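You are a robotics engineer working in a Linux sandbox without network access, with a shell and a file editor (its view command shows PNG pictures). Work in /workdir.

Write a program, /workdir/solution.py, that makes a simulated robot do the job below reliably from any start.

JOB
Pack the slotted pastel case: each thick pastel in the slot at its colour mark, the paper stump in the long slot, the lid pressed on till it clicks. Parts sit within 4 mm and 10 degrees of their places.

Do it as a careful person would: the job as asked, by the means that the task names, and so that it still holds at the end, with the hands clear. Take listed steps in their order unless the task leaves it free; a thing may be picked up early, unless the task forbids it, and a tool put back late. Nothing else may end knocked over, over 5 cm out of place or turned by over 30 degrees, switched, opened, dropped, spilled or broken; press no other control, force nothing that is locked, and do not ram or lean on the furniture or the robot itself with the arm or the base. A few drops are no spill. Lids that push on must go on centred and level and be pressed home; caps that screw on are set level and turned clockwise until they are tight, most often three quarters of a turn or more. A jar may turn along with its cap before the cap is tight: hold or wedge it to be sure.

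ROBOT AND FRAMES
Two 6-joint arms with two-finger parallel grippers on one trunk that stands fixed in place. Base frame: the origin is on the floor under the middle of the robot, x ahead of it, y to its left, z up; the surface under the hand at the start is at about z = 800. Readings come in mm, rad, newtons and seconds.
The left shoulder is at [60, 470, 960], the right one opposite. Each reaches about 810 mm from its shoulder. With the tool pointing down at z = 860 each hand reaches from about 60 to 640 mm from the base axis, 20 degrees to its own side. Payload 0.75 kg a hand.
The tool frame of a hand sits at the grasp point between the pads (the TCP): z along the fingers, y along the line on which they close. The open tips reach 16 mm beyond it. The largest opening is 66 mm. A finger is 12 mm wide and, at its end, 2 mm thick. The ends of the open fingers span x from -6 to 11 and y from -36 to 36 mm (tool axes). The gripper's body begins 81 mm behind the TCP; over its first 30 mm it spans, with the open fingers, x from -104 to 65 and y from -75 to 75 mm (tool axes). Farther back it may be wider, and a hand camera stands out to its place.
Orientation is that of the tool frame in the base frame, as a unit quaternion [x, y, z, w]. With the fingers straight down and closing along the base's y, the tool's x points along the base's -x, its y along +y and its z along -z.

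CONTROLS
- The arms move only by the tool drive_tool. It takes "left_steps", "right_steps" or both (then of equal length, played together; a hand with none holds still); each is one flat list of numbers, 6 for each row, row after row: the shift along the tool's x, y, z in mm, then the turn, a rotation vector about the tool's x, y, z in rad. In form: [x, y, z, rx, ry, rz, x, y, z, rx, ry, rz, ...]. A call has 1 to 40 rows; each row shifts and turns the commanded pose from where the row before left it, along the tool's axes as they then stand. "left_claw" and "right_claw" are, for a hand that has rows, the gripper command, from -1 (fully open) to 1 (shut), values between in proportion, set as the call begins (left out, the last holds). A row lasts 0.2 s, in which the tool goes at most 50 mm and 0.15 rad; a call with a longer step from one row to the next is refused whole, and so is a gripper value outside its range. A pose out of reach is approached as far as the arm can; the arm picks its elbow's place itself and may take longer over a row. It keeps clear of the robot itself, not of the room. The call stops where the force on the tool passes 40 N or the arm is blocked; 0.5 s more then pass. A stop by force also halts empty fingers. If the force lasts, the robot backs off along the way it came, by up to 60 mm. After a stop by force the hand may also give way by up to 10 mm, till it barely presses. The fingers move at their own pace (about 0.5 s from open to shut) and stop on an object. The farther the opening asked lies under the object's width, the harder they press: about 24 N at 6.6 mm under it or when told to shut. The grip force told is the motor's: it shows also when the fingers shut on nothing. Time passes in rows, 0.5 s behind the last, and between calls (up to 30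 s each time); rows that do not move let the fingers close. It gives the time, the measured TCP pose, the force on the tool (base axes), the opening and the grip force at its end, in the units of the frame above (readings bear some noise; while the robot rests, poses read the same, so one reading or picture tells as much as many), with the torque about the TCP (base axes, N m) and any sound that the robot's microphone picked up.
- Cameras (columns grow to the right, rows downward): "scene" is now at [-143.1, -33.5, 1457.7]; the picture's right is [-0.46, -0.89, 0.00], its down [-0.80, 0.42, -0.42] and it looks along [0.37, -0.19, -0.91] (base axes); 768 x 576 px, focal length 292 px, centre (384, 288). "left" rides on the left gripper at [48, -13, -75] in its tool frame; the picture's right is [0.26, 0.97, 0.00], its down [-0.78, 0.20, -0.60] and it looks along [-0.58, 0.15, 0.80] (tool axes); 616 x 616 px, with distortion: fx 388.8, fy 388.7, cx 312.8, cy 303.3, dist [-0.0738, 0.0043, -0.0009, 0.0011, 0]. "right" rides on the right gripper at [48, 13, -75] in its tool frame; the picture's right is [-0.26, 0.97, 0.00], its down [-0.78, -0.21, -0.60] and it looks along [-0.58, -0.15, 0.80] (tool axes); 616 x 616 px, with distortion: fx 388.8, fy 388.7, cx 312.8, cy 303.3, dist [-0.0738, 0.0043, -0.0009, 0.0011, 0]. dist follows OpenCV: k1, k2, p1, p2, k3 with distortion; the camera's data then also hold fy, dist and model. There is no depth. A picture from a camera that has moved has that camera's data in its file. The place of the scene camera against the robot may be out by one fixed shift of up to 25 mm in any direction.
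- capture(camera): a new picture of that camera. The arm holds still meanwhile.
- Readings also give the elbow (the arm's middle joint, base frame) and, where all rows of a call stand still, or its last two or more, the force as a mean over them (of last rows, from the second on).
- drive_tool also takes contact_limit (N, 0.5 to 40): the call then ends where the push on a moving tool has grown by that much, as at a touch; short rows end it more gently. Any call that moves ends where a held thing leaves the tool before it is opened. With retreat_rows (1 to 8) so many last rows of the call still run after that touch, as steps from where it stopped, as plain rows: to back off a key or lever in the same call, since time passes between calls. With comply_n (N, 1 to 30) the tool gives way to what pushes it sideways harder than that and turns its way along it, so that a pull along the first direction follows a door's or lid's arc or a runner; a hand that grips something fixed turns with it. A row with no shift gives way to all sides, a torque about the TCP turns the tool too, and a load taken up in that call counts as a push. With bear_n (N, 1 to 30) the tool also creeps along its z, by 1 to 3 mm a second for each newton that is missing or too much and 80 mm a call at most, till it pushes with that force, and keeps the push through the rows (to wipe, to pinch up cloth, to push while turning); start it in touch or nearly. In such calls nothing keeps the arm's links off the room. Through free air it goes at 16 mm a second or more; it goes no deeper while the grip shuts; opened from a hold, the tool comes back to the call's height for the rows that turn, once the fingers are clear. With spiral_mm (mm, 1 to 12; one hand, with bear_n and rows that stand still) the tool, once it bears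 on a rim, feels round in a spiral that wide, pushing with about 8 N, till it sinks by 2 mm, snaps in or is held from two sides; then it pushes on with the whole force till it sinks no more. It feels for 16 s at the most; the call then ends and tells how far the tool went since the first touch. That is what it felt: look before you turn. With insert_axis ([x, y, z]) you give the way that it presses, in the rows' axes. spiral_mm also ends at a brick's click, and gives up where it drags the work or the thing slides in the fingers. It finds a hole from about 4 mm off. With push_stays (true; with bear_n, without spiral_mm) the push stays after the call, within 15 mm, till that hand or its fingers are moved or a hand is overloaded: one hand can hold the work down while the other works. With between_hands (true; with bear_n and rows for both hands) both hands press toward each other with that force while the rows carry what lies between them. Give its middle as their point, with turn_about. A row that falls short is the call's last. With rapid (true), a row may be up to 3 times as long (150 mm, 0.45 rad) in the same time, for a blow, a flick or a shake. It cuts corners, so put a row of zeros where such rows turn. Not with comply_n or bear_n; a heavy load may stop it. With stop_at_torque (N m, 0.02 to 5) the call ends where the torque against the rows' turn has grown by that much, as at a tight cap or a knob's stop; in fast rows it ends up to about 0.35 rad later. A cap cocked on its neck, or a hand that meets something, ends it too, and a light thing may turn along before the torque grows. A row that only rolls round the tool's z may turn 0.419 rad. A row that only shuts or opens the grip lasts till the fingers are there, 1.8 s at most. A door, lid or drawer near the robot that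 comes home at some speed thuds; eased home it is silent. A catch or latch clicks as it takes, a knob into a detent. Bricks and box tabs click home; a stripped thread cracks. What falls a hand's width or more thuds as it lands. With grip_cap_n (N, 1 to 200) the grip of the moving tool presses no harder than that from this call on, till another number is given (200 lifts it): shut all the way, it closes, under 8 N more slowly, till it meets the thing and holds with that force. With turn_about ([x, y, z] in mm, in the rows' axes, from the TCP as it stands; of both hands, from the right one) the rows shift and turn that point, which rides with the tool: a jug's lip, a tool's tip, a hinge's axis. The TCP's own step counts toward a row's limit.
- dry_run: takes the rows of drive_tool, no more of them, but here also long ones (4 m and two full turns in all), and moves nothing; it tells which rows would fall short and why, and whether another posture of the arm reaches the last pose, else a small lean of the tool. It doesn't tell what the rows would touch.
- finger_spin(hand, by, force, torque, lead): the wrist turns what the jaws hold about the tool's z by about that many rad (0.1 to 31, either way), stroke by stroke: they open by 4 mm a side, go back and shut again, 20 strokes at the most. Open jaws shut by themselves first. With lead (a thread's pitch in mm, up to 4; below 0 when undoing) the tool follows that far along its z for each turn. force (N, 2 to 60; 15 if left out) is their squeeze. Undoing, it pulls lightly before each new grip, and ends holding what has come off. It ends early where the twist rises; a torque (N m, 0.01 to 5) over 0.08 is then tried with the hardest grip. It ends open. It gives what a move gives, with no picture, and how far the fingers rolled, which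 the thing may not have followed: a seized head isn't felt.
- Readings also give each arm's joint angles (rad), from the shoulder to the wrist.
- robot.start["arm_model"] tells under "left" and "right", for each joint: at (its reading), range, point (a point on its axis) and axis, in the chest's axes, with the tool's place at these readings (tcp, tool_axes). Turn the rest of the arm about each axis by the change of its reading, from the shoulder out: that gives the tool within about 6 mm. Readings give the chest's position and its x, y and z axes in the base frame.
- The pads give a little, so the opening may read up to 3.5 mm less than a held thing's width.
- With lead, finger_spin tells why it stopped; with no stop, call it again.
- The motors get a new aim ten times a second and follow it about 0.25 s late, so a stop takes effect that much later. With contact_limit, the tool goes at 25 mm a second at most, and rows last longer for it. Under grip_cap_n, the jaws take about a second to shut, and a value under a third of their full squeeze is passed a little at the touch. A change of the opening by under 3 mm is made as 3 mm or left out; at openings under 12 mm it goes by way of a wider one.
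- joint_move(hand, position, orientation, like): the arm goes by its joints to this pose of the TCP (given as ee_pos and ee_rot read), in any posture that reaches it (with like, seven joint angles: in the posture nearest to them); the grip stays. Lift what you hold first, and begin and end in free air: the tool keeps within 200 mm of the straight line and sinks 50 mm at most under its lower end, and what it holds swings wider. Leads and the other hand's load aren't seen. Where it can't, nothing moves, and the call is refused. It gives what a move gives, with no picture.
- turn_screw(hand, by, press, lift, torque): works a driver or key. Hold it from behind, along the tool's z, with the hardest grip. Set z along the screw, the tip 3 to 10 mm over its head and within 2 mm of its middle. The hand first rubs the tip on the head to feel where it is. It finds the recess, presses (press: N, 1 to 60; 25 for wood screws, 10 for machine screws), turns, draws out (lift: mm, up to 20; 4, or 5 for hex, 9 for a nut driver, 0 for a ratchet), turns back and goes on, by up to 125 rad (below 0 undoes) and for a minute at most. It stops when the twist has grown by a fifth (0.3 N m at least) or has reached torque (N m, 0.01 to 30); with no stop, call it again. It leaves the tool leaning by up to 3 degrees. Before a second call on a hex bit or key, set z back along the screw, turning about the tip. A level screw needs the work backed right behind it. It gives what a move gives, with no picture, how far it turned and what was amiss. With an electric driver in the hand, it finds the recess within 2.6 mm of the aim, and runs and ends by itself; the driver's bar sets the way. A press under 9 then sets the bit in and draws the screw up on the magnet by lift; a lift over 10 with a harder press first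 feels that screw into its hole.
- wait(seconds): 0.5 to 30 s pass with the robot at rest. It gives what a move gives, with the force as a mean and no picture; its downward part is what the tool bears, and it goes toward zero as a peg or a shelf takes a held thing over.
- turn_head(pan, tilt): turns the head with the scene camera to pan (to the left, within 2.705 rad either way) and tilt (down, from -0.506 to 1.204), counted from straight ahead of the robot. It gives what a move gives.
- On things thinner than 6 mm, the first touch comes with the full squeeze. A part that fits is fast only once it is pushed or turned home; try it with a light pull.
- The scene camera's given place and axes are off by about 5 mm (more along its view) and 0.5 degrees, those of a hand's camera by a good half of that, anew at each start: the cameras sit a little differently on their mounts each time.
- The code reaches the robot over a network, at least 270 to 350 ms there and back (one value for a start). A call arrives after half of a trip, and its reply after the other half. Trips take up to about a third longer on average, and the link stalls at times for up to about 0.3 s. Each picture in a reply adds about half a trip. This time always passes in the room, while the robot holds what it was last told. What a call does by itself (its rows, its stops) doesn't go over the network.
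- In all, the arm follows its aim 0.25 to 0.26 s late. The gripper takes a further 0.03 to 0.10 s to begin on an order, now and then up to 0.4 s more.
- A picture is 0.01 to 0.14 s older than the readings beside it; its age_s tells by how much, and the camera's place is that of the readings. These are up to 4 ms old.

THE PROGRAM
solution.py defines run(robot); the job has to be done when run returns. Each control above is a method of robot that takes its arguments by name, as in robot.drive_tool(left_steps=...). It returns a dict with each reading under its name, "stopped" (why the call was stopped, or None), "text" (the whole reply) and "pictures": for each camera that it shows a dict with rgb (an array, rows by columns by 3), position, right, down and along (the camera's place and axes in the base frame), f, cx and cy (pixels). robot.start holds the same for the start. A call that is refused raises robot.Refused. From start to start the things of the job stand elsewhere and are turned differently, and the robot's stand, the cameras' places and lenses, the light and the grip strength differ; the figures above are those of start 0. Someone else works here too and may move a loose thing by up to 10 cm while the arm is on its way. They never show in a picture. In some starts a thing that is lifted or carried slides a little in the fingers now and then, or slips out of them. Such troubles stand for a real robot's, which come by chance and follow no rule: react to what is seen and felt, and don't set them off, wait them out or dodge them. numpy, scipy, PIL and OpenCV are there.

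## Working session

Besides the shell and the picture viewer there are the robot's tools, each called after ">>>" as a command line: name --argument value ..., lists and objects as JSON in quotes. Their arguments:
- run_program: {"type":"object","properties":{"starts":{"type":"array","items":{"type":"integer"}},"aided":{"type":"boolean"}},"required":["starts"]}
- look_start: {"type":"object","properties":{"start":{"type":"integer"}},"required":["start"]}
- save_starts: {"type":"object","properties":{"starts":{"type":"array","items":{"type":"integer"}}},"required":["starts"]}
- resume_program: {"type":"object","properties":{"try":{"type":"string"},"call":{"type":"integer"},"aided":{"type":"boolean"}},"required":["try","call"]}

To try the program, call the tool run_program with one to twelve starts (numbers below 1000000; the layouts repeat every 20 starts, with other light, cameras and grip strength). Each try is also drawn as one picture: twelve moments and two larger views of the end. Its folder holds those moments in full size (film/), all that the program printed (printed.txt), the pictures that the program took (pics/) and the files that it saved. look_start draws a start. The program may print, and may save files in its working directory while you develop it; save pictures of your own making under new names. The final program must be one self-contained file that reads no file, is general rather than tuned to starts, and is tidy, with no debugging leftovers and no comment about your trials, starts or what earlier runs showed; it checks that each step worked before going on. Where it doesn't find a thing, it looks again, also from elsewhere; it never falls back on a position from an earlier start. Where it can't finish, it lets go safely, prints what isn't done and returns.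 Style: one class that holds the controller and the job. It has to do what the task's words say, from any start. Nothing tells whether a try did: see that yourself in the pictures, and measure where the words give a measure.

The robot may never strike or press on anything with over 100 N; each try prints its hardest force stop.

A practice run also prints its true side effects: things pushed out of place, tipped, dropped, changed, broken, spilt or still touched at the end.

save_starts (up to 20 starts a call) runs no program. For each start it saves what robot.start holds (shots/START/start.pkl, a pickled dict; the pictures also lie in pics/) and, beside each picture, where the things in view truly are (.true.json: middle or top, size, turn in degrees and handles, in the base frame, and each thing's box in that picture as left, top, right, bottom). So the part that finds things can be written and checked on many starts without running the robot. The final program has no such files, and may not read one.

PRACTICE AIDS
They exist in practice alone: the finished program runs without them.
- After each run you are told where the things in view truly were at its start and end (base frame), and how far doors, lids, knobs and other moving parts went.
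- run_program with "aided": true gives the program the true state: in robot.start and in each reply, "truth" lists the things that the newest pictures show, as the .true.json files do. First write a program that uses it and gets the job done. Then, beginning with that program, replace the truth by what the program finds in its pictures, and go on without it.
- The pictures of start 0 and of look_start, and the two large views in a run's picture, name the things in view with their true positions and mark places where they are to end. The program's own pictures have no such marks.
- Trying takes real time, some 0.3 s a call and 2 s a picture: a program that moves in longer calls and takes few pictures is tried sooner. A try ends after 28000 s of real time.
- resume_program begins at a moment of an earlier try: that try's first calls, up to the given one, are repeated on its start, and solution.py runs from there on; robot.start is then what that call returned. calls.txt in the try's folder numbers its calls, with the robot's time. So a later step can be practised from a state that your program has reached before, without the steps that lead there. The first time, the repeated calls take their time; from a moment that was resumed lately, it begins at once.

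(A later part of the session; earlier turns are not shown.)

```bash
cd /workdir && ls && cat build.sh && wc -l src/* && cat src/a_geometry.py
```

```text
V.pkl
V2.pkl
ba.py
base_probe.py
build.sh
fit2.py
fit3.py
fitcase.py
g.py
gen.py
kd.pkl
kfit.py
kfit2.py
kin.py
mont.py
pics
runs
shots
solution.py
src
start0
t_sum.py
t_sum2.py
zoom.py
cat src/a_*.py src/b_*.py src/c_*.py src/d_*.py src/e_*.py src/y_dev.py ${1:-src/z_test.py} > solution.py 2>/dev/null; python3 -c "import solution"
  349 src/a_geometry.py
  298 src/c_control.py
   33 src/y_dev.py
   20 src/z_test.py
  700 total
"""Pack the slotted pastel case: twelve pastels, the paper stump, then the lid.

The arms' readings are off by degrees, so each hand calibrates itself: edge models of the case,
the board, the lid and the fingers are fitted to its pictures, and a Kalman filter keeps the joint
offsets, the camera mounts and the places of these things.  Pastels and the stump ("rods") are found
by their outlines and told apart by their colours.  Lengths are in mm, angles in rad.
"""
from itertools import product
from types import SimpleNamespace

import cv2
import numpy as np
from scipy.optimize import linear_sum_assignment
from scipy.spatial.transform import Rotation

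HANDS = ("left", "right")
SIDE = {"left": 1, "right": -1}
OTHER = {"left": "right", "right": "left"}
X, Y, Z = np.eye(3)

# The robot.
JOINTS = [0, 1, 3, 4, 5, 6]
FRICTION = np.array([3.5, 12.0, 8.0, 4.0, 5.5, 4.0]) / 1000   # each joint's dead band
FINGERS_DOWN = np.diag([-1.0, 1.0, -1.0])
FULL_OPENING = 66.0
TIP = np.array([3.1, 0.0, 17.0])       # middle between the finger ends, in the tool frame
TIP_HALF_WIDTH, TIP_THICKNESS = 4.9, 1.5
WIDENING, THICKENING = 0.21, 0.425     # growth of a finger per mm back from its end
MAX_STRETCH = 596.0                    # shoulder to wrist

# The things, each in its own frame: x along its long side, z up from the table.
TABLE_Z = 800.0
CASE_HALF, CASE_INNER = (137.0, 75.5), (128.3, 66.5)
SHOULDER_Z, LIP_Z, FOAM_Z, LABEL_Z = 12.1, 21.0, 11.6, 13.1
LABEL_X, LABEL_HALF = (-123.8, 88.0), 14.1
MARK_HALF, MARK_Y = 14.55, (5.8, 13.3)
SLOT_X, SLOT_Y, LONG_SLOT_X, SEAT_Z = 36.0 * np.arange(-3, 3), 40.3, 108.0, 13.0
BOARD_HALF, BOARD_Z, RIB_Z = (140.0, 75.0), 6.0, 10.0
GROOVE_X = np.array([-119.5, -78.0, -39.0, 0.0, 39.0, 78.0, 117.0])
LID_Z, HANDLE_HALF, HANDLE_Z = 20.0, (35.0, 7.0), 43.0
PASTEL_HALF, STUMP_HALF, RADIUS = 23.3, 64.0, 8.2

# The colour marks as printed on the case's label, row by row from its pale end.
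MARKS = {1: ("white", "grey", "teal", "blue", "purple", "black"),
         -1: ("cream", "yellow", "pink", "orange", "red", "brown")}
STUMP = "stump"

# Where each unknown stands in the filter's state.
STATE = {"left": np.arange(0, 12), "right": np.arange(12, 24), "case": np.arange(24, 27),
         "board": np.arange(27, 30), "lid": np.arange(30, 33), "table": np.arange(33, 34)}
ARM_SPREAD = [0.015, 0.015, 0.015, 0.03, 0.03, 0.08, 2.5, 2.5, 3.5, 0.003, 0.003, 0.003]
ARM_DRIFT = [0.0003] * 6 + [0.0] * 6
PLAY = [0.35] * 3 + [0.002] * 3        # what the offsets leave unexplained in one picture


# ---------------------------------------------------------------- geometry

def turn(vector):
    return cv2.Rodrigues(np.asarray(vector, float))[0]


def turn_vector(rotation):
    return Rotation.from_matrix(rotation).as_rotvec()


def unit(vectors):
    return vectors / np.maximum(np.linalg.norm(vectors, axis=-1, keepdims=True), 1e-9)


def pose(rotation, position):
    result = np.eye(4)
    result[:3, :3], result[:3, 3] = rotation, position
    return result


def invert(frame):
    return pose(frame[:3, :3].T, -frame[:3, :3].T @ frame[:3, 3])


def apply(frame, points):
    return np.asarray(points, float) @ frame[:3, :3].T + frame[:3, 3]


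def shifted(frame, shift):
    return pose(frame[:3, :3], frame[:3, 3] + shift)


def twist(six):
    return pose(turn(six[3:]), six[:3])


def untwist(frame):
    return np.r_[frame[:3, 3], turn_vector(frame[:3, :3])]


def pose_error(goal, actual):
    """Shift and turn, in base axes, that lead from one pose to another."""
    return np.r_[goal[:3, 3] - actual[:3, 3], turn_vector(goal[:3, :3] @ actual[:3, :3].T)]


def heading(axis):
    return np.arctan2(axis[1], axis[0])


def frame_along(axis):
    """Axes with x along the given one and y level."""
    across = unit(np.cross(Z, axis))
    return np.c_[axis, across, np.cross(axis, across)]


def grip_axes(axis, pitch=0.0, roll=0.0):
    """Tool axes that close across an axis; the fingers lean along it by pitch, round it by roll."""
    return frame_along(axis) @ turn(roll * X) @ turn(-pitch * Y) @ FINGERS_DOWN


def claw(opening):
    return float(np.clip(1 - 2 * opening / FULL_OPENING, -1, 1))


# ---------------------------------------------------------------- pictures

def camera_pose(picture):
    axes = np.array([picture["right"], picture["down"], picture["along"]], float).T
    return pose(Rotation.from_matrix(axes).as_matrix(), picture["position"])


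def project(picture, points):
    """Pixels of points given in the camera's frame."""
    depth = np.maximum(points[..., 2], 1.0)
    x, y = points[..., 0] / depth, points[..., 1] / depth
    k1, k2, p1, p2, _ = picture.get("dist", [0] * 5)
    r2 = np.minimum(x * x + y * y, 2.5)
    gain = 1 + k1 * r2 + k2 * r2 * r2
    column = picture["f"] * (x * gain + 2 * p1 * x * y + p2 * (r2 + 2 * x * x)) + picture["cx"]
    row = picture.get("fy", picture["f"]) * (y * gain + p1 * (r2 + 2 * y * y) + 2 * p2 * x * y)
    return np.stack([column, row + picture["cy"]], -1)


def sample(image, pixels):
    """Bilinear values of an image at an array of pixels with two leading dimensions."""
    return cv2.remap(image, np.clip(pixels, -9, 9999).astype(np.float32), None, cv2.INTER_LINEAR)


def make_view(picture, camera, hand=None):
    """A picture with what the fits need: smoothed colours, edge channels, a map of unhidden pixels."""
    rgb = cv2.GaussianBlur(picture["rgb"].astype(np.float32), (0, 0), 0.7)
    channels = np.dstack([rgb[..., 0] - 0.7 * rgb[..., 2], rgb.mean(2), rgb.min(2)])
    clear = np.pad(np.ones(np.subtract(rgb.shape[:2], 6), np.float32), 3)
    return SimpleNamespace(picture=picture, camera=camera, hand=hand, rgb=rgb, channels=channels, clear=clear)


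def hide(view, points, margin=5):
    """Mark as hidden what lies behind the hull of points given in the camera's frame."""
    hull = cv2.convexHull(project(view.picture, points).astype(np.int32))
    cv2.fillConvexPoly(view.clear, hull, 0)
    cv2.polylines(view.clear, [hull], True, 0, 2 * margin)


def finger_points(side, opening, backs):
    """Corners of a finger's cross-sections at some distances from its end, in the tool frame."""
    return TIP + np.array([[end * (TIP_HALF_WIDTH + WIDENING * back),
                            side * (opening / 2 + outer * (TIP_THICKNESS + THICKENING * back)), -back]
                           for back, end, outer in product(backs, (-1, 1), (0, 1))])


def carriage_points(side, opening):
    return np.array([[x, side * (opening / 2 + y), z] for x, y, z in product((-12, 25), (4, 70), (-30, -55))])


def top_view(view, frame, height, half, scale):
    """The plane at a height in a frame, seen from above (columns along x, rows along y), and what shows of it."""
    xs, ys = (np.arange(-h, h + scale / 2, scale) for h in half)
    points = apply(invert(view.camera) @ frame, np.dstack([*np.meshgrid(xs, ys), np.full((len(ys), len(xs)), height)]))
    pixels = project(view.picture, points)
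    blur = 0.4 * scale * view.picture["f"] / abs(view.camera[2, 3] - frame[2, 3])
    rgb = cv2.GaussianBlur(view.rgb, (0, 0), blur) if blur > 0.9 else view.rgb
    return sample(rgb, pixels), ((sample(view.clear, pixels) > 0.99) & (points[..., 2] > 1)).astype(np.float32)


# ---------------------------------------------------------------- edge models

WOOD, BRIGHT, WHITE = range(3)


def edge_model(segments):
    """Points along segments (start, end, direction from light to dark, channel, spacing)."""
    parts = []
    for start, end, darker, channel, spacing in segments:
        start, run = np.asarray(start, float), np.subtract(end, start)
        count = max(1, round(np.linalg.norm(run) / spacing))
        points = start + np.outer((np.arange(count) + 0.5) / count, run)
        parts.append(np.c_[points, np.tile(np.r_[unit(run), darker, channel], (count, 1))])
    table = np.vstack(parts)
    return SimpleNamespace(points=table[:, :3], along=table[:, 3:6], darker=table[:, 6:9], channel=table[:, 9].astype(int))


def box_outline(eye, half, foot, top, channel, spacing=5.0, inward=False):
    """A box's outline from an eye: the foot of the sides that face it, the top of the others."""
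    segments = []
    for (axis, run), side in product(((0, 1), (1, 0)), (-1, 1)):
        outward = side * np.eye(3)[axis]
        middle = outward * half[axis] + Z * (foot if side * eye[axis] > half[axis] else top)
        reach = np.eye(3)[run] * (half[run] - 3)
        segments.append((middle - reach, middle + reach, -outward if inward else outward, channel, spacing))
    return segments


def case_edges(eye):
    segments = box_outline(eye, CASE_HALF, 0, SHOULDER_Z, WOOD)
    label = LABEL_Z * Z
    for x, side in product(SLOT_X[:5] + 18, (-1, 1)):
        rib = label + [x, side * LABEL_HALF, 0]
        segments.append((rib - 4 * X, rib + 4 * X, side * Y, BRIGHT, 2))
    for x, side, half in ((LABEL_X[0], -1, 11), (LABEL_X[1], 1, 3)):
        segments.append((label + [x, -half, 0], label + [x, half, 0], side * X, BRIGHT, 2))
    for column, row in ((2, 1), (3, 1), (4, 1), (5, 1), (3, -1), (4, -1), (5, -1)):
        mark = label + SLOT_X[column] * X
        segments.append((mark + [-12, row * MARK_Y[0], 0], mark + [12, row * MARK_Y[0], 0], row * Y, WHITE, 4))
        for side in (-1, 1) if column < 5 else (-1,):
            end = mark + side * MARK_HALF * X
            segments.append((end + 7 * row * Y, end + 12 * row * Y, -side * X, WHITE, 1.25))
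    return edge_model(segments)


def board_edges(eye):
    return edge_model(box_outline(eye, BOARD_HALF, 0, BOARD_Z, BRIGHT))


def lid_edges(eye):
    return edge_model(box_outline(eye, CASE_HALF, 0, LID_Z - 0.5, WOOD)
                      + box_outline(eye, HANDLE_HALF, LID_Z, HANDLE_Z - 1, BRIGHT, 3, inward=True))


def finger_edges(_):
    segments = []
    for side in (-1, 1):
        end = TIP + side * FULL_OPENING / 2 * Y
        segments.append((end - 4 * X, end + 4 * X, -Z, BRIGHT, 1.3))
        far, near = end - TIP_HALF_WIDTH * X, end + [TIP_HALF_WIDTH, side * TIP_THICKNESS, 0]
        for corner, run, darker in ((far, np.array([-WIDENING, 0, -1]), X),
                                    (near, np.array([WIDENING, side * THICKENING, -1]), -X - side * Y)):
            segments.append((corner + 2 * run, corner + 30 * run, darker, BRIGHT, 2))
    return edge_model(segments)


EDGES = {"case": case_edges, "board": board_edges, "lid": lid_edges}


def find_edges(view, camera, model, reach, clear):
    """Look across each model point for its edge: which points show, their pixels, normals and offsets."""
    local = invert(camera)
    points = apply(local, model.points)
    pixels = project(view.picture, points)
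    shown = np.flatnonzero((points[:, 2] > 10) & (sample(clear, pixels[None])[0] > 0.99))
    if not len(shown):
        return shown, pixels[:0], pixels[:0], np.zeros(0), np.zeros(0, bool)
    points, pixels = points[shown], pixels[shown]
    along, darker = (project(view.picture, points + 0.1 * direction[shown] @ local[:3, :3].T) - pixels
                     for direction in (model.along, model.darker))
    along = unit(along)
    normal = along[:, ::-1] * [-1, 1]
    normal *= np.where((darker * normal).sum(1) < 0, -1, 1)[:, None]
    steps = np.arange(-reach - 1, reach + 1.1, 0.5)
    line = pixels[:, None] + steps[:, None] * normal[:, None]
    profile = sum(sample(view.channels, line + side * along[:, None]) for side in (-1, 0, 1)) / 3
    rows = np.arange(len(shown))
    profile = profile[rows, :, model.channel[shown]]
    fall = (profile[:, :-2] - profile[:, 2:]) * np.exp(-0.25 * (steps[1:-1] / reach) ** 2)
    fall *= sample(clear, line)[:, 1:-1] > 0.99
    peak = np.clip(fall.argmax(1), 1, fall.shape[1] - 2)
    before, best, after = (fall[rows, peak + k] for k in (-1, 0, 1))
    offset = steps[1:-1][peak] + 0.25 * np.clip((before - after) / np.minimum(before - 2 * best + after, -1e-6), -2, 2)
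    return shown, pixels, normal, offset, best > 4


def fit_edges(view, edges_of, camera_of, prior, spread, reaches, start=None, clear=None):
    """Fit the unknowns that place the camera in a model's frame, from their prior and its covariance."""
    value, weight = np.array(prior if start is None else start, float), np.linalg.inv(spread)
    probes = np.diag(np.minimum(0.1 * np.sqrt(np.diag(spread)), 1e-3))
    for reach in reaches:
        camera = camera_of(value)
        model = edges_of(camera[:3, 3])
        shown, pixels, normal, offset, found = find_edges(view, camera, model, reach, view.clear if clear is None else clear)
        slopes = np.stack([((project(view.picture, apply(invert(camera_of(value + probe)), model.points[shown])) - pixels)
                            * normal).sum(1) / probe.sum() for probe in probes], 1)
        step = np.zeros(len(value))
        for scale in np.array([0.5, 0.3, 0.2, 0.15, 0.15]) * reach:
            trust = found / (1 + ((offset - slopes @ step) / max(scale, 0.5)) ** 2) / max(1.0, reach / 4) ** 2
            information = weight + slopes.T @ (slopes * trust[:, None])
            step = np.linalg.solve(information, slopes.T @ (offset * trust) + weight @ (prior - value))
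        value = value + step
    agree = found & (abs(offset - slopes @ step) < 1.3)
    lengthwise = abs(model.along[shown, 0]) > 0.7
    shares = [agree[group].mean() for group in (lengthwise, ~lengthwise) if group.sum() >= 10]
    return SimpleNamespace(value=value, spread=np.linalg.inv(information), shown=len(shown), count=int(agree.sum()),
                           share=min(shares, default=0.0), both_ways=len(shares) == 2,
                           surprise=float((value - prior) @ weight @ (value - prior)))


def plan_of(name, scale):
    """A rough picture of a thing on the dark table, from above, and the area that counts."""
    xs = np.arange(-180, 180 + scale / 2, scale)
    x, y = np.meshgrid(xs, xs)

    def inside(half, middle=(0, 0)):
        return (abs(x - middle[0]) < half[0]) & (abs(y - middle[1]) < half[1])

    plan = np.zeros((*x.shape, 3), np.float32) + np.float32([45, 38, 30])
    plan[inside(CASE_HALF)] = (225, 215, 180) if name == "board" else (215, 155, 85)
    if name == "lid":
        plan[inside(HANDLE_HALF)] = (105, 65, 45)
    if name == "case":
        plan[inside(CASE_INNER)] = (100, 95, 78)
        plan[inside((np.ptp(LABEL_X) / 2, LABEL_HALF), (np.mean(LABEL_X), 0))] = (240, 232, 210)
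        plan[inside((54, LABEL_HALF), (36, 0)) & (abs(y) > MARK_Y[0])] = (140, 105, 110)
    return cv2.GaussianBlur(plan, (0, 0), 0.7), inside(np.add(CASE_HALF, 14)).astype(np.float32)


def match_plan(view, name, middle, half, count=3, scale=4.0):
    """Best places (score, x, y, yaw) of a thing in a view, by correlation with its plan."""
    image, seen = top_view(view, pose(np.eye(3), middle), 12.0, np.add(half, 180), scale)
    image = cv2.GaussianBlur(image, (0, 0), 0.7) * seen[..., None] / 255
    plan, area = plan_of(name, scale)
    planes, squares, centre = cv2.split(image), (image * image).sum(2), (len(area) - 1) / 2

    def correlate(picture, pattern):
        return cv2.matchTemplate(picture, pattern, cv2.TM_CCORR)

    places = []
    for yaw in np.radians(np.arange(-180, 180 if name == "case" else 0, 6)):
        spin = cv2.getRotationMatrix2D((centre, centre), -np.degrees(yaw), 1)
        mask = cv2.warpAffine(area, spin, area.shape)
        pattern = cv2.warpAffine(plan / 255, spin, area.shape)
        total = np.maximum(correlate(seen, mask), 1)
        both = correlate(image, pattern * mask[..., None])
        own, theirs = correlate(squares, mask), correlate(seen, (pattern * pattern).sum(2) * mask)
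        for plane, colour in zip(planes, cv2.split(pattern)):
            a, b = correlate(plane, mask), correlate(seen, colour * mask)
            both, own, theirs = both - a * b / total, own - a * a / total, theirs - b * b / total
        score = both / np.sqrt(np.maximum(own, 0.003 * total) * np.maximum(theirs, 0.003 * total))
        score *= np.minimum(1, total / area.sum() / 0.7) ** 0.5
        row, column = np.unravel_index(score.argmax(), score.shape)
        places.append((float(score[row, column]), *(middle[:2] - half + scale * np.array([column, row])), yaw))
    best = []
    for place in sorted(places, reverse=True):
        if all(np.hypot(*np.subtract(place[1:3], kept[1:3])) > 25 or np.cos(place[3] - kept[3]) < 0.95 for kept in best):
            best.append(place)
    return best[:count]
```

```bash
cd /workdir && cat src/c_control.py
```

```text
# ---------------------------------------------------------------- the controller and the job

class PastelPacker:
    """Drives both arms, keeps track of what the cameras have seen, and packs the case."""

    def __init__(self, robot):
        self.robot = robot
        self.reading = dict(robot.start)
        self.arms = {hand: self.describe_arm(hand) for hand in HANDS}
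        self.state = np.zeros(34)
        self.state[STATE["table"]] = TABLE_Z
        self.spread = np.diag(np.square(ARM_SPREAD * 2 + [20, 20, 0.2] * 3 + [2.0]))
        self.rods = []
        self.lid_in_hand = None

    # ------------------------------------------------------------ the arms' geometry

    def describe_arm(self, hand):
        start, model = self.robot.start, self.robot.start["arm_model"][hand]
        chest = pose(np.array(start["chest axes"]).T, start["chest position"])
        tool = chest @ pose(Rotation.from_matrix(np.array(model["tool_axes"]).T).as_matrix(), model["tcp"])
        points = apply(chest, np.array(model["point"])[JOINTS])
        return SimpleNamespace(
            at=np.array(model["at"])[JOINTS], limits=np.array(model["range"])[JOINTS], points=points, tool=tool,
            axes=unit(np.array(model["axis"])[JOINTS] @ chest[:3, :3].T), wrist=apply(invert(tool), points[4]),
            mount=invert(self.read_pose(hand)) @ camera_pose(start["pictures"][hand]),
            command=self.read_pose(hand), lead=np.array([-FRICTION, FRICTION]), holds=None)

    def read_pose(self, hand):
        return pose(Rotation.from_quat(self.reading[hand + "_ee_rot"]).as_matrix(), self.reading[hand + "_ee_pos"])

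    def forward(self, hand, joints, slopes=False):
        """The tool's pose at these joint angles, and its Jacobian if asked for."""
        arm, frame, columns = self.arms[hand], np.eye(4), []
        for point, axis, angle in zip(arm.points, arm.axes, joints - arm.at):
            if slopes:
                columns.append((apply(frame, point), frame[:3, :3] @ axis))
            rotation = turn(axis * angle)
            frame = frame @ pose(rotation, point - rotation @ point)
        frame = frame @ arm.tool
        if not slopes:
            return frame
        points, axes = np.array(columns).transpose(1, 0, 2)
        return frame, np.c_[np.cross(axes, frame[:3, 3] - points), axes].T

    def inverse(self, hand, goal, joints):
        """Joint angles near the given ones that put the tool at a pose, or as near as they can."""
        joints, scale = np.array(joints, float), np.array([1, 1, 1, 200, 200, 200])
        for _ in range(30):
            frame, slopes = self.forward(hand, joints, slopes=True)
            error, slopes = pose_error(goal, frame) * scale, slopes * scale[:, None]
            if abs(error).max() < 0.02:
                break
            step = np.linalg.solve(slopes.T @ slopes + 20 * np.eye(6), slopes.T @ error)
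            joints += step * min(1, 0.4 / abs(step).max())
            joints[2] = max(joints[2], 0.4)
        return joints

    def joints(self, hand, read=None):
        """The motors' angles, worked out from the read pose, which is told more finely than they are."""
        told = np.array(self.reading[hand + "_joint angles"])[JOINTS]
        return self.inverse(hand, self.read_pose(hand) if read is None else read, told)

    def offsets(self, hand):
        return self.state[STATE[hand]][:6]

    def tool(self, hand):
        """Where the tool truly is."""
        return self.forward(hand, self.joints(hand) + self.offsets(hand))

    def mount(self, hand, errors=None):
        """The camera's true pose in the tool frame."""
        errors, nominal = self.state[STATE[hand]] if errors is None else errors, self.arms[hand].mount
        return pose(nominal[:3, :3] @ turn(errors[9:12]), nominal[:3, 3] + errors[6:9])

    def stretch(self, hand, tool):
        arm = self.arms[hand]
        return np.linalg.norm(apply(tool, arm.wrist) - arm.points[1])

    def frame(self, name):
        x, y, yaw = self.state[STATE[name]]
        return pose(turn(yaw * Z), [x, y, self.table])

    @property
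    def table(self):
        return self.state[STATE["table"]][0]

    def opening(self, hand):
        return self.reading[hand + "_width"]

    # ------------------------------------------------------------ moving

    def drive(self, hand, commands, opening=None, **options):
        """Send the hand through commanded poses; returns why it was stopped, if it was."""
        arm = self.arms[hand]
        for first in range(0, len(commands), 40):
            chain = [arm.command] + commands[first:first + 40]
            arguments = {hand + "_steps": [float(v) for a, b in zip(chain, chain[1:]) for v in untwist(invert(a) @ b)]}
            if opening is not None:
                arguments[hand + "_claw"] = claw(opening)
            self.reading.update(self.robot.drive_tool(**arguments, **options))
            arm.command = chain[-1]
            if self.reading["stopped"]:
                arm.command = self.read_pose(hand)
                return self.reading["stopped"]
        return None

    def route(self, hand, goals, speed):
        """Motor angles, row by row, along straight lines through true poses, easing in and out."""
        joints = self.joints(hand) + self.offsets(hand)
        here, rows = self.forward(hand, joints), [joints]
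        for goal in goals:
            error = pose_error(goal, here)
            count = int(np.ceil(max(np.linalg.norm(error[:3]) / speed, np.linalg.norm(error[3:]) / 0.09, 0.1)))
            for part in np.arange(1, count + 1) / count:
                part -= 0.3 * np.sin(2 * np.pi * part) / (2 * np.pi)
                between = pose(turn(part * error[3:]) @ here[:3, :3], here[:3, 3] + part * error[:3])
                rows.append(self.inverse(hand, between, rows[-1]))
            here = goal
        return np.array(rows) - self.offsets(hand)

    def move(self, hand, *goals, opening=None, speed=28.0, free=True, **options):
        """Move through true poses.  Each joint's command leads by its dead band, then comes back to rest."""
        arm, rows = self.arms[hand], self.route(hand, goals, speed)
        rest, band = arm.lead.mean(0), (arm.lead[1] - arm.lead[0]) / 2
        way, commands = np.zeros(6), []
        for before, row in zip(rows, rows[1:]):
            way = np.clip(way + (row - before) / 0.0012, -1, 1)
            commands.append(self.forward(hand, row + rest + way * band))
        commands += [commands[-1], self.forward(hand, rows[-1] + rest)]
        stopped = self.drive(hand, commands, opening, **options)
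        if free and not stopped:
            short = np.clip(rows[-1] - self.joints(hand), -0.004, 0.004)
            arm.lead += 0.35 * short * np.array([way < -0.99, way > 0.99])
            arm.lead = np.clip(arm.lead, [-2.2 * FRICTION, -0.2 * FRICTION], [0.2 * FRICTION, 2.2 * FRICTION])
        return stopped

    def settle(self, hand, goal, within=0.8, tries=4, **options):
        """Correct the hand till it is at a true pose; returns the distance left."""
        for attempt in range(tries + 1):
            error = pose_error(goal, self.tool(hand))
            if attempt == tries or (np.linalg.norm(error[:3]) < within and np.linalg.norm(error[3:]) < 0.015):
                return np.linalg.norm(error[:3])
            self.move(hand, goal, **options)

    def set_fingers(self, hand, opening, **options):
        self.drive(hand, [self.arms[hand].command] * 3, opening, **options)

    # ------------------------------------------------------------ looking and calibrating

    def look(self, hand, *names):
        """Take a picture with a hand's camera and fit the named things to it."""
        picture = self.robot.capture(camera=hand)["pictures"][hand]
        view = make_view(picture, None, hand)
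        view.joints = self.joints(hand, camera_pose(picture) @ invert(self.arms[hand].mount))
        view.opening, view.fits = self.opening(hand), {}
        self.spread[STATE[hand], STATE[hand]] += np.square(ARM_DRIFT)
        self.hide_hand(view)
        self.place_camera(view)
        for name in names:
            self.track(view, name)
        return view

    def place_camera(self, view, play=np.zeros(6)):
        view.tool = self.forward(view.hand, view.joints + self.offsets(view.hand)) @ twist(play)
        view.camera = view.tool @ self.mount(view.hand)

    def hide_hand(self, view):
        local = invert(self.mount(view.hand))
        for side in (-1, 1):
            hide(view, apply(local, finger_points(side, view.opening, (0, 20, 40, 60))))
            hide(view, apply(local, carriage_points(side, view.opening)))

    def absorb(self, index, value, spread):
        """Take a new estimate of some unknowns into the filter."""
        block = np.ix_(index, index)
        gain = self.spread[:, index] @ np.linalg.inv(self.spread[block])
        self.state += gain @ (value - self.state[index])
        self.spread += gain @ (spread - self.spread[block]) @ gain.T
        self.spread = (self.spread + self.spread.T) / 2

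    def fit_thing(self, view, name, place=None, doubt=(0.2, 0.2, 0.001)):
        """Fit a thing to a view, either near its known place or afresh near a given one."""
        index = np.r_[STATE[view.hand], STATE[name], STATE["table"]]
        prior, spread = np.r_[self.state[index], np.zeros(6)], np.diag(np.r_[np.zeros(16), np.square(PLAY)])
        spread[:16, :16] = self.spread[np.ix_(index, index)]
        if place is not None:
            prior[12:15], spread[12:15], spread[:, 12:15] = place, 0, 0
        spread[12:15, 12:15] += np.diag(np.square(doubt))

        def camera_of(value):
            thing = pose(turn(value[14] * Z), [value[12], value[13], value[15]])
            tool = self.forward(view.hand, view.joints + value[:6]) @ twist(value[16:])
            return invert(thing) @ tool @ self.mount(view.hand, value)

        vague = place is not None or spread[5, 5] > 0.02 ** 2
        fit = fit_edges(view, EDGES[name], camera_of, prior, spread, (24, 16, 10, 6, 4, 3) if vague else (10, 5, 3))
        fit.index, fit.prior_spread, fit.afresh = index, spread[:16, :16], place is not None
        fit.good = fit.count >= 20 and fit.share > 0.55 and fit.surprise < 60
        return fit

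    def accept(self, view, name, fit):
        if fit.afresh:
            self.spread[STATE[name]], self.spread[:, STATE[name]] = 0, 0
        self.spread[np.ix_(fit.index, fit.index)] = fit.prior_spread
        self.absorb(fit.index, fit.value[:16], fit.spread[:16, :16])
        self.place_camera(view, fit.value[16:])
        view.fits[name] = fit

    def track(self, view, name):
        """Fit a thing where it was, else nearby, else search the view for it.  Tells whether it was found."""
        fit = self.fit_thing(view, name)
        if fit.shown < 25:
            return False
        if not fit.good:
            fit = self.fit_thing(view, name, self.state[STATE[name]], (5, 5, 0.04))
        if not (fit.good and (fit.both_ways or not fit.afresh)):
            return self.search(view, name)
        self.accept(view, name, fit)
        return True

    def search(self, view, name):
        fits = [self.fit_thing(view, name, place[1:], (8, 8, 0.08))
                for place in match_plan(view, name, self.frame(name)[:3, 3], (120, 120))]
        fits = [fit for fit in fits if fit.good and fit.both_ways and fit.count >= 70]
        if fits:
            self.accept(view, name, max(fits, key=lambda fit: fit.count * fit.share))
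        return bool(fits)

    def fit_fingers(self, view):
        """Find the camera's place on the hand from the outline of the open fingers."""
        index, everywhere = STATE[view.hand], np.ones_like(view.clear)
        prior, spread = self.state[index], self.spread[np.ix_(index, index)]
        starts = [prior + np.r_[np.zeros(6), shift, np.zeros(3)] for shift in np.r_[[np.zeros(3)], 3 * np.eye(3), -3 * np.eye(3)]]
        fits = [fit_edges(view, finger_edges, lambda value: self.mount(view.hand, value), prior, spread,
                          (14, 8, 4, 2), start, everywhere) for start in starts]
        fit = max(fits, key=lambda fit: fit.count)
        if fit.count < 35 or fit.surprise > 25:
            return False
        self.absorb(index, fit.value, fit.spread)
        return True

    def viewpoint(self, hand, target, distance, pitch=-0.35, yaw=0.0, roll=0.0, ahead=-0.22):
        """A tool pose whose camera sees a point above the fingers; it leans outward as the reach demands."""
        arm, mount = self.arms[hand], self.mount(hand)
        outward = unit((target - arm.points[1]) * [1, 1, 0])
        for lean in np.arange(0, 1.2, 0.05):
            axes = turn(lean * np.cross(outward, Z)) @ grip_axes(turn(yaw * Z) @ X, pitch, roll)
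            tool = pose(axes, target - axes @ apply(mount, distance * unit(np.array([0, ahead, 1]))))
            if self.stretch(hand, tool) < MAX_STRETCH - 15:
                break
        return tool

    def parking(self, hand):
        return pose(FINGERS_DOWN, [320, 330 * SIDE[hand], self.table + 160])

    def travel(self, hand, goal, height=70.0, **options):
        """Go to a pose by a way that keeps the tool at least so high over the table."""
        floor, here = self.table + height, self.tool(hand)
        if np.linalg.norm((goal - here)[:2, 3]) < 25:
            return self.move(hand, goal, **options)
        above = [shifted(end, (floor - end[2, 3]) * Z) for end in (here, goal) if end[2, 3] < floor - 3]
        return self.move(hand, *above, goal, **options)

    def park(self, hand):
        if np.linalg.norm((self.parking(hand) - self.tool(hand))[:3, 3]) > 20:
            self.travel(hand, self.parking(hand))

    def overview(self, name):
        """Rough places of a thing from the scene camera."""
        picture = self.robot.capture(camera="scene")["pictures"]["scene"]
        view = make_view(picture, camera_pose(picture))
        return match_plan(view, name, np.array([440.0, 0.0, self.table]), (240, 700))

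    def locate(self, hand, name):
        """Find a thing with a hand's camera, from several sides, led by the scene camera."""
        for _, *place in self.overview(name):
            self.state[STATE[name]] = place
            for distance, pitch, yaw in ((300, -0.3, 0.0), (330, -0.1, 0.3), (260, -0.4, -0.3)):
                self.travel(hand, self.viewpoint(hand, self.frame(name)[:3, 3], distance, pitch, yaw), opening=FULL_OPENING)
                view = self.look(hand)
                if self.search(view, name):
                    return view
        raise RuntimeError(f"the {name} was not found")

    def calibrate(self, hand, name, backdrop):
        """Learn a hand's errors: its fingers against a light backdrop, then a thing from several sides."""
        for shift in ([0, 45], [0, -45], [25, 0], [-25, 0]):
            target = apply(self.frame(backdrop), [*shift, 10])
            self.travel(hand, self.viewpoint(hand, target, 190, pitch=-0.1, ahead=-0.17), opening=FULL_OPENING)
            if self.fit_fingers(self.look(hand, backdrop)):
                break
        else:
            raise RuntimeError(f"the {hand} fingers were not seen clearly")
        for distance, pitch, yaw, roll in ((230, 0.15, 0.4, 0.0), (220, -0.3, -0.3, -0.4), (200, -0.1, 0.1, -0.2)):
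            self.travel(hand, self.viewpoint(hand, self.frame(name)[:3, 3], distance, pitch, yaw * SIDE[hand], roll * SIDE[hand]))
            self.look(hand, "case", *{name} - {"case"})
```

```bash
cd /workdir && cat src/y_dev.py src/z_test.py; cat mont.py zoom.py; ls runs runs/*
```

```text
# ======== development only
import pickle, time, traceback
np.set_printoptions(suppress=True, linewidth=200, precision=1)
class Dev(PastelPacker):
    def __init__(s, robot):
        s.log=[]; s.npic=0; s.truth={}; s.t0=time.process_time()
        cap=robot.capture; drv=robot.drive_tool
        class R:
            start=robot.start; Refused=robot.Refused
            def capture(_, camera):
                r=cap(camera=camera); s.npic+=1; s.note_truth(r); return r
            def drive_tool(_, **k):
                r=drv(**k); s.note_truth(r)
                extra={a:b for a,b in r.items() if not a.startswith(('left','right','chest','head')) and a not in('text','clock','stopped','truth','pictures')}
                if r['stopped'] or extra: print('   !!',r['clock'],r['stopped'],extra)
                return r
            def __getattr__(_, n): return getattr(robot,n)
        s.note_truth(robot.start)
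        super().__init__(R())
    def note_truth(s,r):
        for t in r.get('truth',[]): s.truth[t['name']]=t
    def tr(s,n): return [t for k,t in s.truth.items() if {'case':'slotted','lid':'lid'}.get(n,n) in k][0]
    def look(s,hand,*names):
        v=super().look(hand,*names); v.n=s.npic
        s.log.append(dict(n=s.npic,hand=hand,camera=v.camera,tool=v.tool,joints=v.joints,opening=v.opening,state=s.state.copy(),spread=s.spread.copy(),truth=dict(s.truth),clock=s.reading['clock'],names=names,fits=list(v.fits),holds={h:s.arms[h].holds and dict(vars(s.arms[h].holds)) for h in HANDS},tools={h:s.tool(h) for h in HANDS}))
        if VERBOSE or set(names[:1])-set(v.fits): print(f'  pic{s.npic} {hand}',{n:(v.fits[n].count,v.fits[n].shown,round(float(v.fits[n].share),2),round(v.fits[n].surprise),'A' if v.fits[n].afresh else '') if n in v.fits else None for n in names})
        return v
    def accept(s,view,name,fit):
        old=s.state[STATE[name]].copy(); super().accept(view,name,fit)
        if fit.afresh: print('  afresh',name,view.hand,'pic',s.npic,(s.state[STATE[name]]-old)*[1,1,57.3],fit.count,fit.shown,round(fit.share,2))
    def save(s): pickle.dump((s.log,{k:v for k,v in s.robot.start.items() if k!='pictures'}),open('log.pkl','wb')); print('cpu',round(time.process_time()-s.t0),'pics',s.npic)
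VERBOSE=True
def run(robot):
    p=Dev(robot)
    try:
        for h in HANDS: p.park(h)
        p.locate('right','case'); p.locate('right','lid'); p.calibrate('right','case','lid')
        p.park('right'); p.locate('left','board'); p.calibrate('left','board','board')
        for h in HANDS: print(h,p.offsets(h)*1000,p.state[STATE[h]][6:9],'sd',np.sqrt(np.diag(p.spread))[STATE[h]][:6]*1000)
        for n in('case','board','lid'): print(n,p.state[STATE[n]]*[1,1,57.3],p.tr(n)['centre'],p.tr(n)['yaw'],p.table)
        rg=np.random.default_rng(0)
        for h,n in(('left','board'),('right','case')):
            for k in range(5):
                g=p.viewpoint(h,apply(p.frame(n),[rg.uniform(-100,100),rg.uniform(-50,50),10]),160,0,ahead=-.3)
                p.travel(h,g); E=[pose_error(g,p.tool(h))[:3]]
                for i in range(3): p.move(h,g); E.append(pose_error(g,p.tool(h))[:3])
                g=shifted(g,-20*Z); p.move(h,g,speed=10); E.append(pose_error(g,p.tool(h))[:3])
                print(h,round(p.stretch(h,g)),*E); p.look(h,n)
            print(p.arms[h].lead*1000); p.park(h)
        print(robot.dry_run(right_steps=[0.]*6)['text'])
    except Exception: traceback.print_exc(file=__import__('sys').stdout)
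    p.save()
import sys,cv2,numpy as np
def mont(files,out,cols=3,crop=None,scale=1.0):
    ims=[]
    for f in files:
        im=cv2.imread(f) if isinstance(f,str) else f
        if crop: im=im[crop[1]:crop[3],crop[0]:crop[2]]
        if scale!=1: im=cv2.resize(im,None,fx=scale,fy=scale,interpolation=cv2.INTER_AREA if scale<1 else cv2.INTER_CUBIC)
        im=im.copy()
        if isinstance(f,str): cv2.putText(im,f.split('/')[-1][:-4],(3,12),0,0.45,(0,255,255),1)
        ims.append(im)
    h=max(i.shape[0] for i in ims);w=max(i.shape[1] for i in ims)
    ims=[np.pad(i,((0,h-i.shape[0]),(0,w-i.shape[1]),(0,0))) for i in ims]
    while len(ims)%cols: ims.append(np.zeros_like(ims[0]))
    cv2.imwrite(out,np.vstack([np.hstack(ims[i:i+cols]) for i in range(0,len(ims),cols)]))
if __name__=='__main__':
    mont(sys.argv[3:],sys.argv[1],int(sys.argv[2]))
import sys,cv2,numpy as np
def zoom(f,x0,y0,x1,y1,k,step=10,gain=1.0):
    im=cv2.imread(f) if isinstance(f,str) else f
    z=cv2.resize(im[y0:y1,x0:x1],None,fx=k,fy=k,interpolation=cv2.INTER_CUBIC)
    if gain!=1: z=np.clip(255*(z/255.)**(1/gain),0,255).astype(np.uint8)
    for x in range(-(-x0//step)*step,x1,step):
        X=int((x-x0+.5)*k); cv2.line(z,(X,0),(X,6),(0,255,255)); 
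        if x%(2*step)==0: cv2.putText(z,str(x),(X-10,17),0,.35,(0,255,255))
    for y in range(-(-y0//step)*step,y1,step):
        Y=int((y-y0+.5)*k); cv2.line(z,(0,Y),(6,Y),(0,255,255)); 
        if y%(2*step)==0: cv2.putText(z,str(y),(8,Y+3),0,.35,(0,255,255))
    return z
runs:
002_start0
003_start12
003_start8

runs/002_start0:
calls.txt
film
film.png
log.pkl
pics
printed.txt
solution.py

runs/003_start12:
calls.txt
film
film.png
log.pkl
pics
printed.txt
solution.py

runs/003_start8:
calls.txt
film
film.png
log.pkl
pics
printed.txt
solution.py
```

View /workdir/start0/pics/000_scene.png

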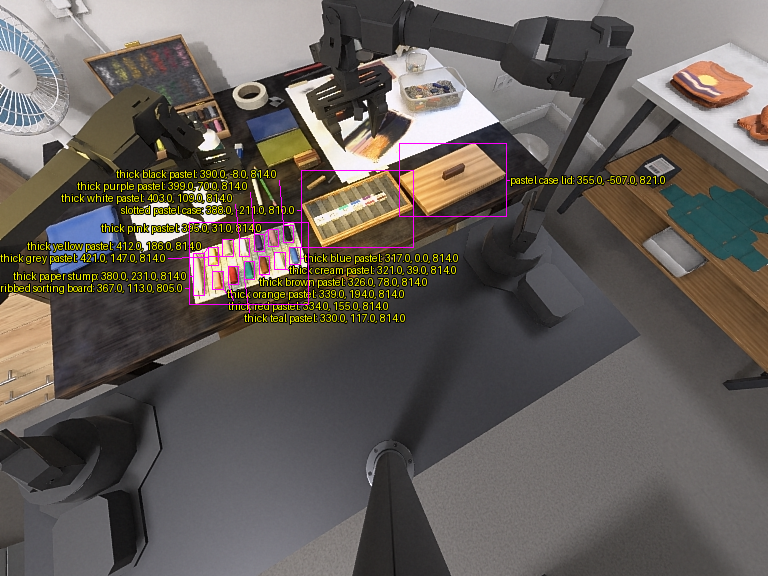

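```bash
cd /workdir && ls shots/0 shots/0/pics; python3 - <<'E'
import json
t=json.load(open('shots/0/pics/000_scene.true.json'))
print(type(t))
for x in (t if isinstance(t,list) else t.get('things',t)): print(x)
E
python3 mont.py /tmp/m.png 3 shots/{3,8,9,16,5,12}/pics/000_scene.png
```

```text
shots/0:
pics
start.pkl

shots/0/pics:
000_left.json
000_left.png
000_left.true.json
000_right.json
000_right.png
000_right.true.json
000_scene.json
000_scene.png
000_scene.true.json
<class 'dict'>
{'name': 'slotted pastel case', 'centre': [388.0, -211.0, 810.0], 'size': [274.0, 151.0, 21.0], 'yaw': -90.0, 'tilt': 0, 'foot_top_z': [800.0, 821.0], 'box': [301, 170, 413, 247]}
{'name': 'thick cream pastel', 'centre': [321.0, 39.0, 814.0], 'size': [46.0, 17.0, 16.0], 'yaw': -6.0, 'tilt': 0, 'foot_top_z': [806.0, 822.0], 'box': [274, 252, 285, 269]}
{'name': 'thick yellow pastel', 'centre': [412.0, 186.0, 814.0], 'size': [47.0, 17.0, 16.0], 'yaw': -6.0, 'tilt': 0, 'foot_top_z': [806.0, 822.0], 'box': [208, 247, 218, 265]}
{'name': 'thick pink pastel', 'centre': [395.0, 31.0, 814.0], 'size': [47.0, 18.0, 16.0], 'yaw': -6.0, 'tilt': 0, 'foot_top_z': [806.0, 822.0], 'box': [268, 229, 278, 246]}
{'name': 'thick orange pastel', 'centre': [339.0, 194.0, 814.0], 'size': [46.0, 18.0, 16.0], 'yaw': -6.0, 'tilt': 0, 'foot_top_z': [806.0, 822.0], 'box': [212, 271, 223, 289]}
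{'name': 'thick red pastel', 'centre': [334.0, 155.0, 814.0], 'size': [47.0, 17.0, 16.0], 'yaw': -6.0, 'tilt': 0, 'foot_top_z': [806.0, 822.0], 'box': [228, 266, 238, 284]}
{'name': 'thick brown pastel', 'centre': [326.0, 78.0, 814.0], 'size': [47.0, 18.0, 16.0], 'yaw': -6.0, 'tilt': 0, 'foot_top_z': [806.0, 822.0], 'box': [259, 256, 269, 274]}
{'name': 'thick white pastel', 'centre': [403.0, 109.0, 814.0], 'size': [47.0, 18.0, 15.0], 'yaw': -6.0, 'tilt': 0, 'foot_top_z': [806.0, 821.0], 'box': [239, 238, 249, 256]}
{'name': 'thick grey pastel', 'centre': [421.0, 147.0, 814.0], 'size': [47.0, 18.0, 16.0], 'yaw': 177.0, 'tilt': 0, 'foot_top_z': [806.0, 822.0], 'box': [222, 239, 233, 256]}
{'name': 'thick teal pastel', 'centre': [330.0, 117.0, 814.0], 'size': [47.0, 17.0, 16.0], 'yaw': -6.0, 'tilt': 0, 'foot_top_z': [806.0, 822.0], 'box': [244, 261, 254, 279]}
{'name': 'thick blue pastel', 'centre': [317.0, 0.0, 814.0], 'size': [47.0, 17.0, 16.0], 'yaw': -6.0, 'tilt': 0, 'foot_top_z': [806.0, 822.0], 'box': [289, 247, 300, 264]}
{'name': 'thick purple pastel', 'centre': [399.0, 70.0, 814.0], 'size': [46.0, 17.0, 16.0], 'yaw': -6.0, 'tilt': 0, 'foot_top_z': [806.0, 822.0], 'box': [254, 234, 264, 251]}
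{'name': 'thick black pastel', 'centre': [390.0, -8.0, 814.0], 'size': [47.0, 18.0, 16.0], 'yaw': -6.0, 'tilt': 0, 'foot_top_z': [806.0, 822.0], 'box': [283, 225, 293, 242]}
{'name': 'thick paper stump', 'centre': [380.0, 231.0, 814.0], 'size': [128.0, 16.0, 16.0], 'yaw': -6.0, 'tilt': 15, 'foot_top_z': [804.0, 824.0], 'box': [193, 253, 204, 295]}
{'name': 'pastel case lid', 'centre': [355.0, -507.0, 821.0], 'size': [274.0, 151.0, 43.0], 'yaw': -87.0, 'tilt': 0, 'foot_top_z': [800.0, 843.0], 'box': [399, 143, 506, 216]}
{'name': 'ribbed sorting board', 'centre': [367.0, 113.0, 805.0], 'size': [280.0, 150.0, 10.0], 'yaw': -96.0, 'tilt': 0, 'foot_top_z': [800.0, 810.0], 'box': [189, 222, 308, 304]}
```

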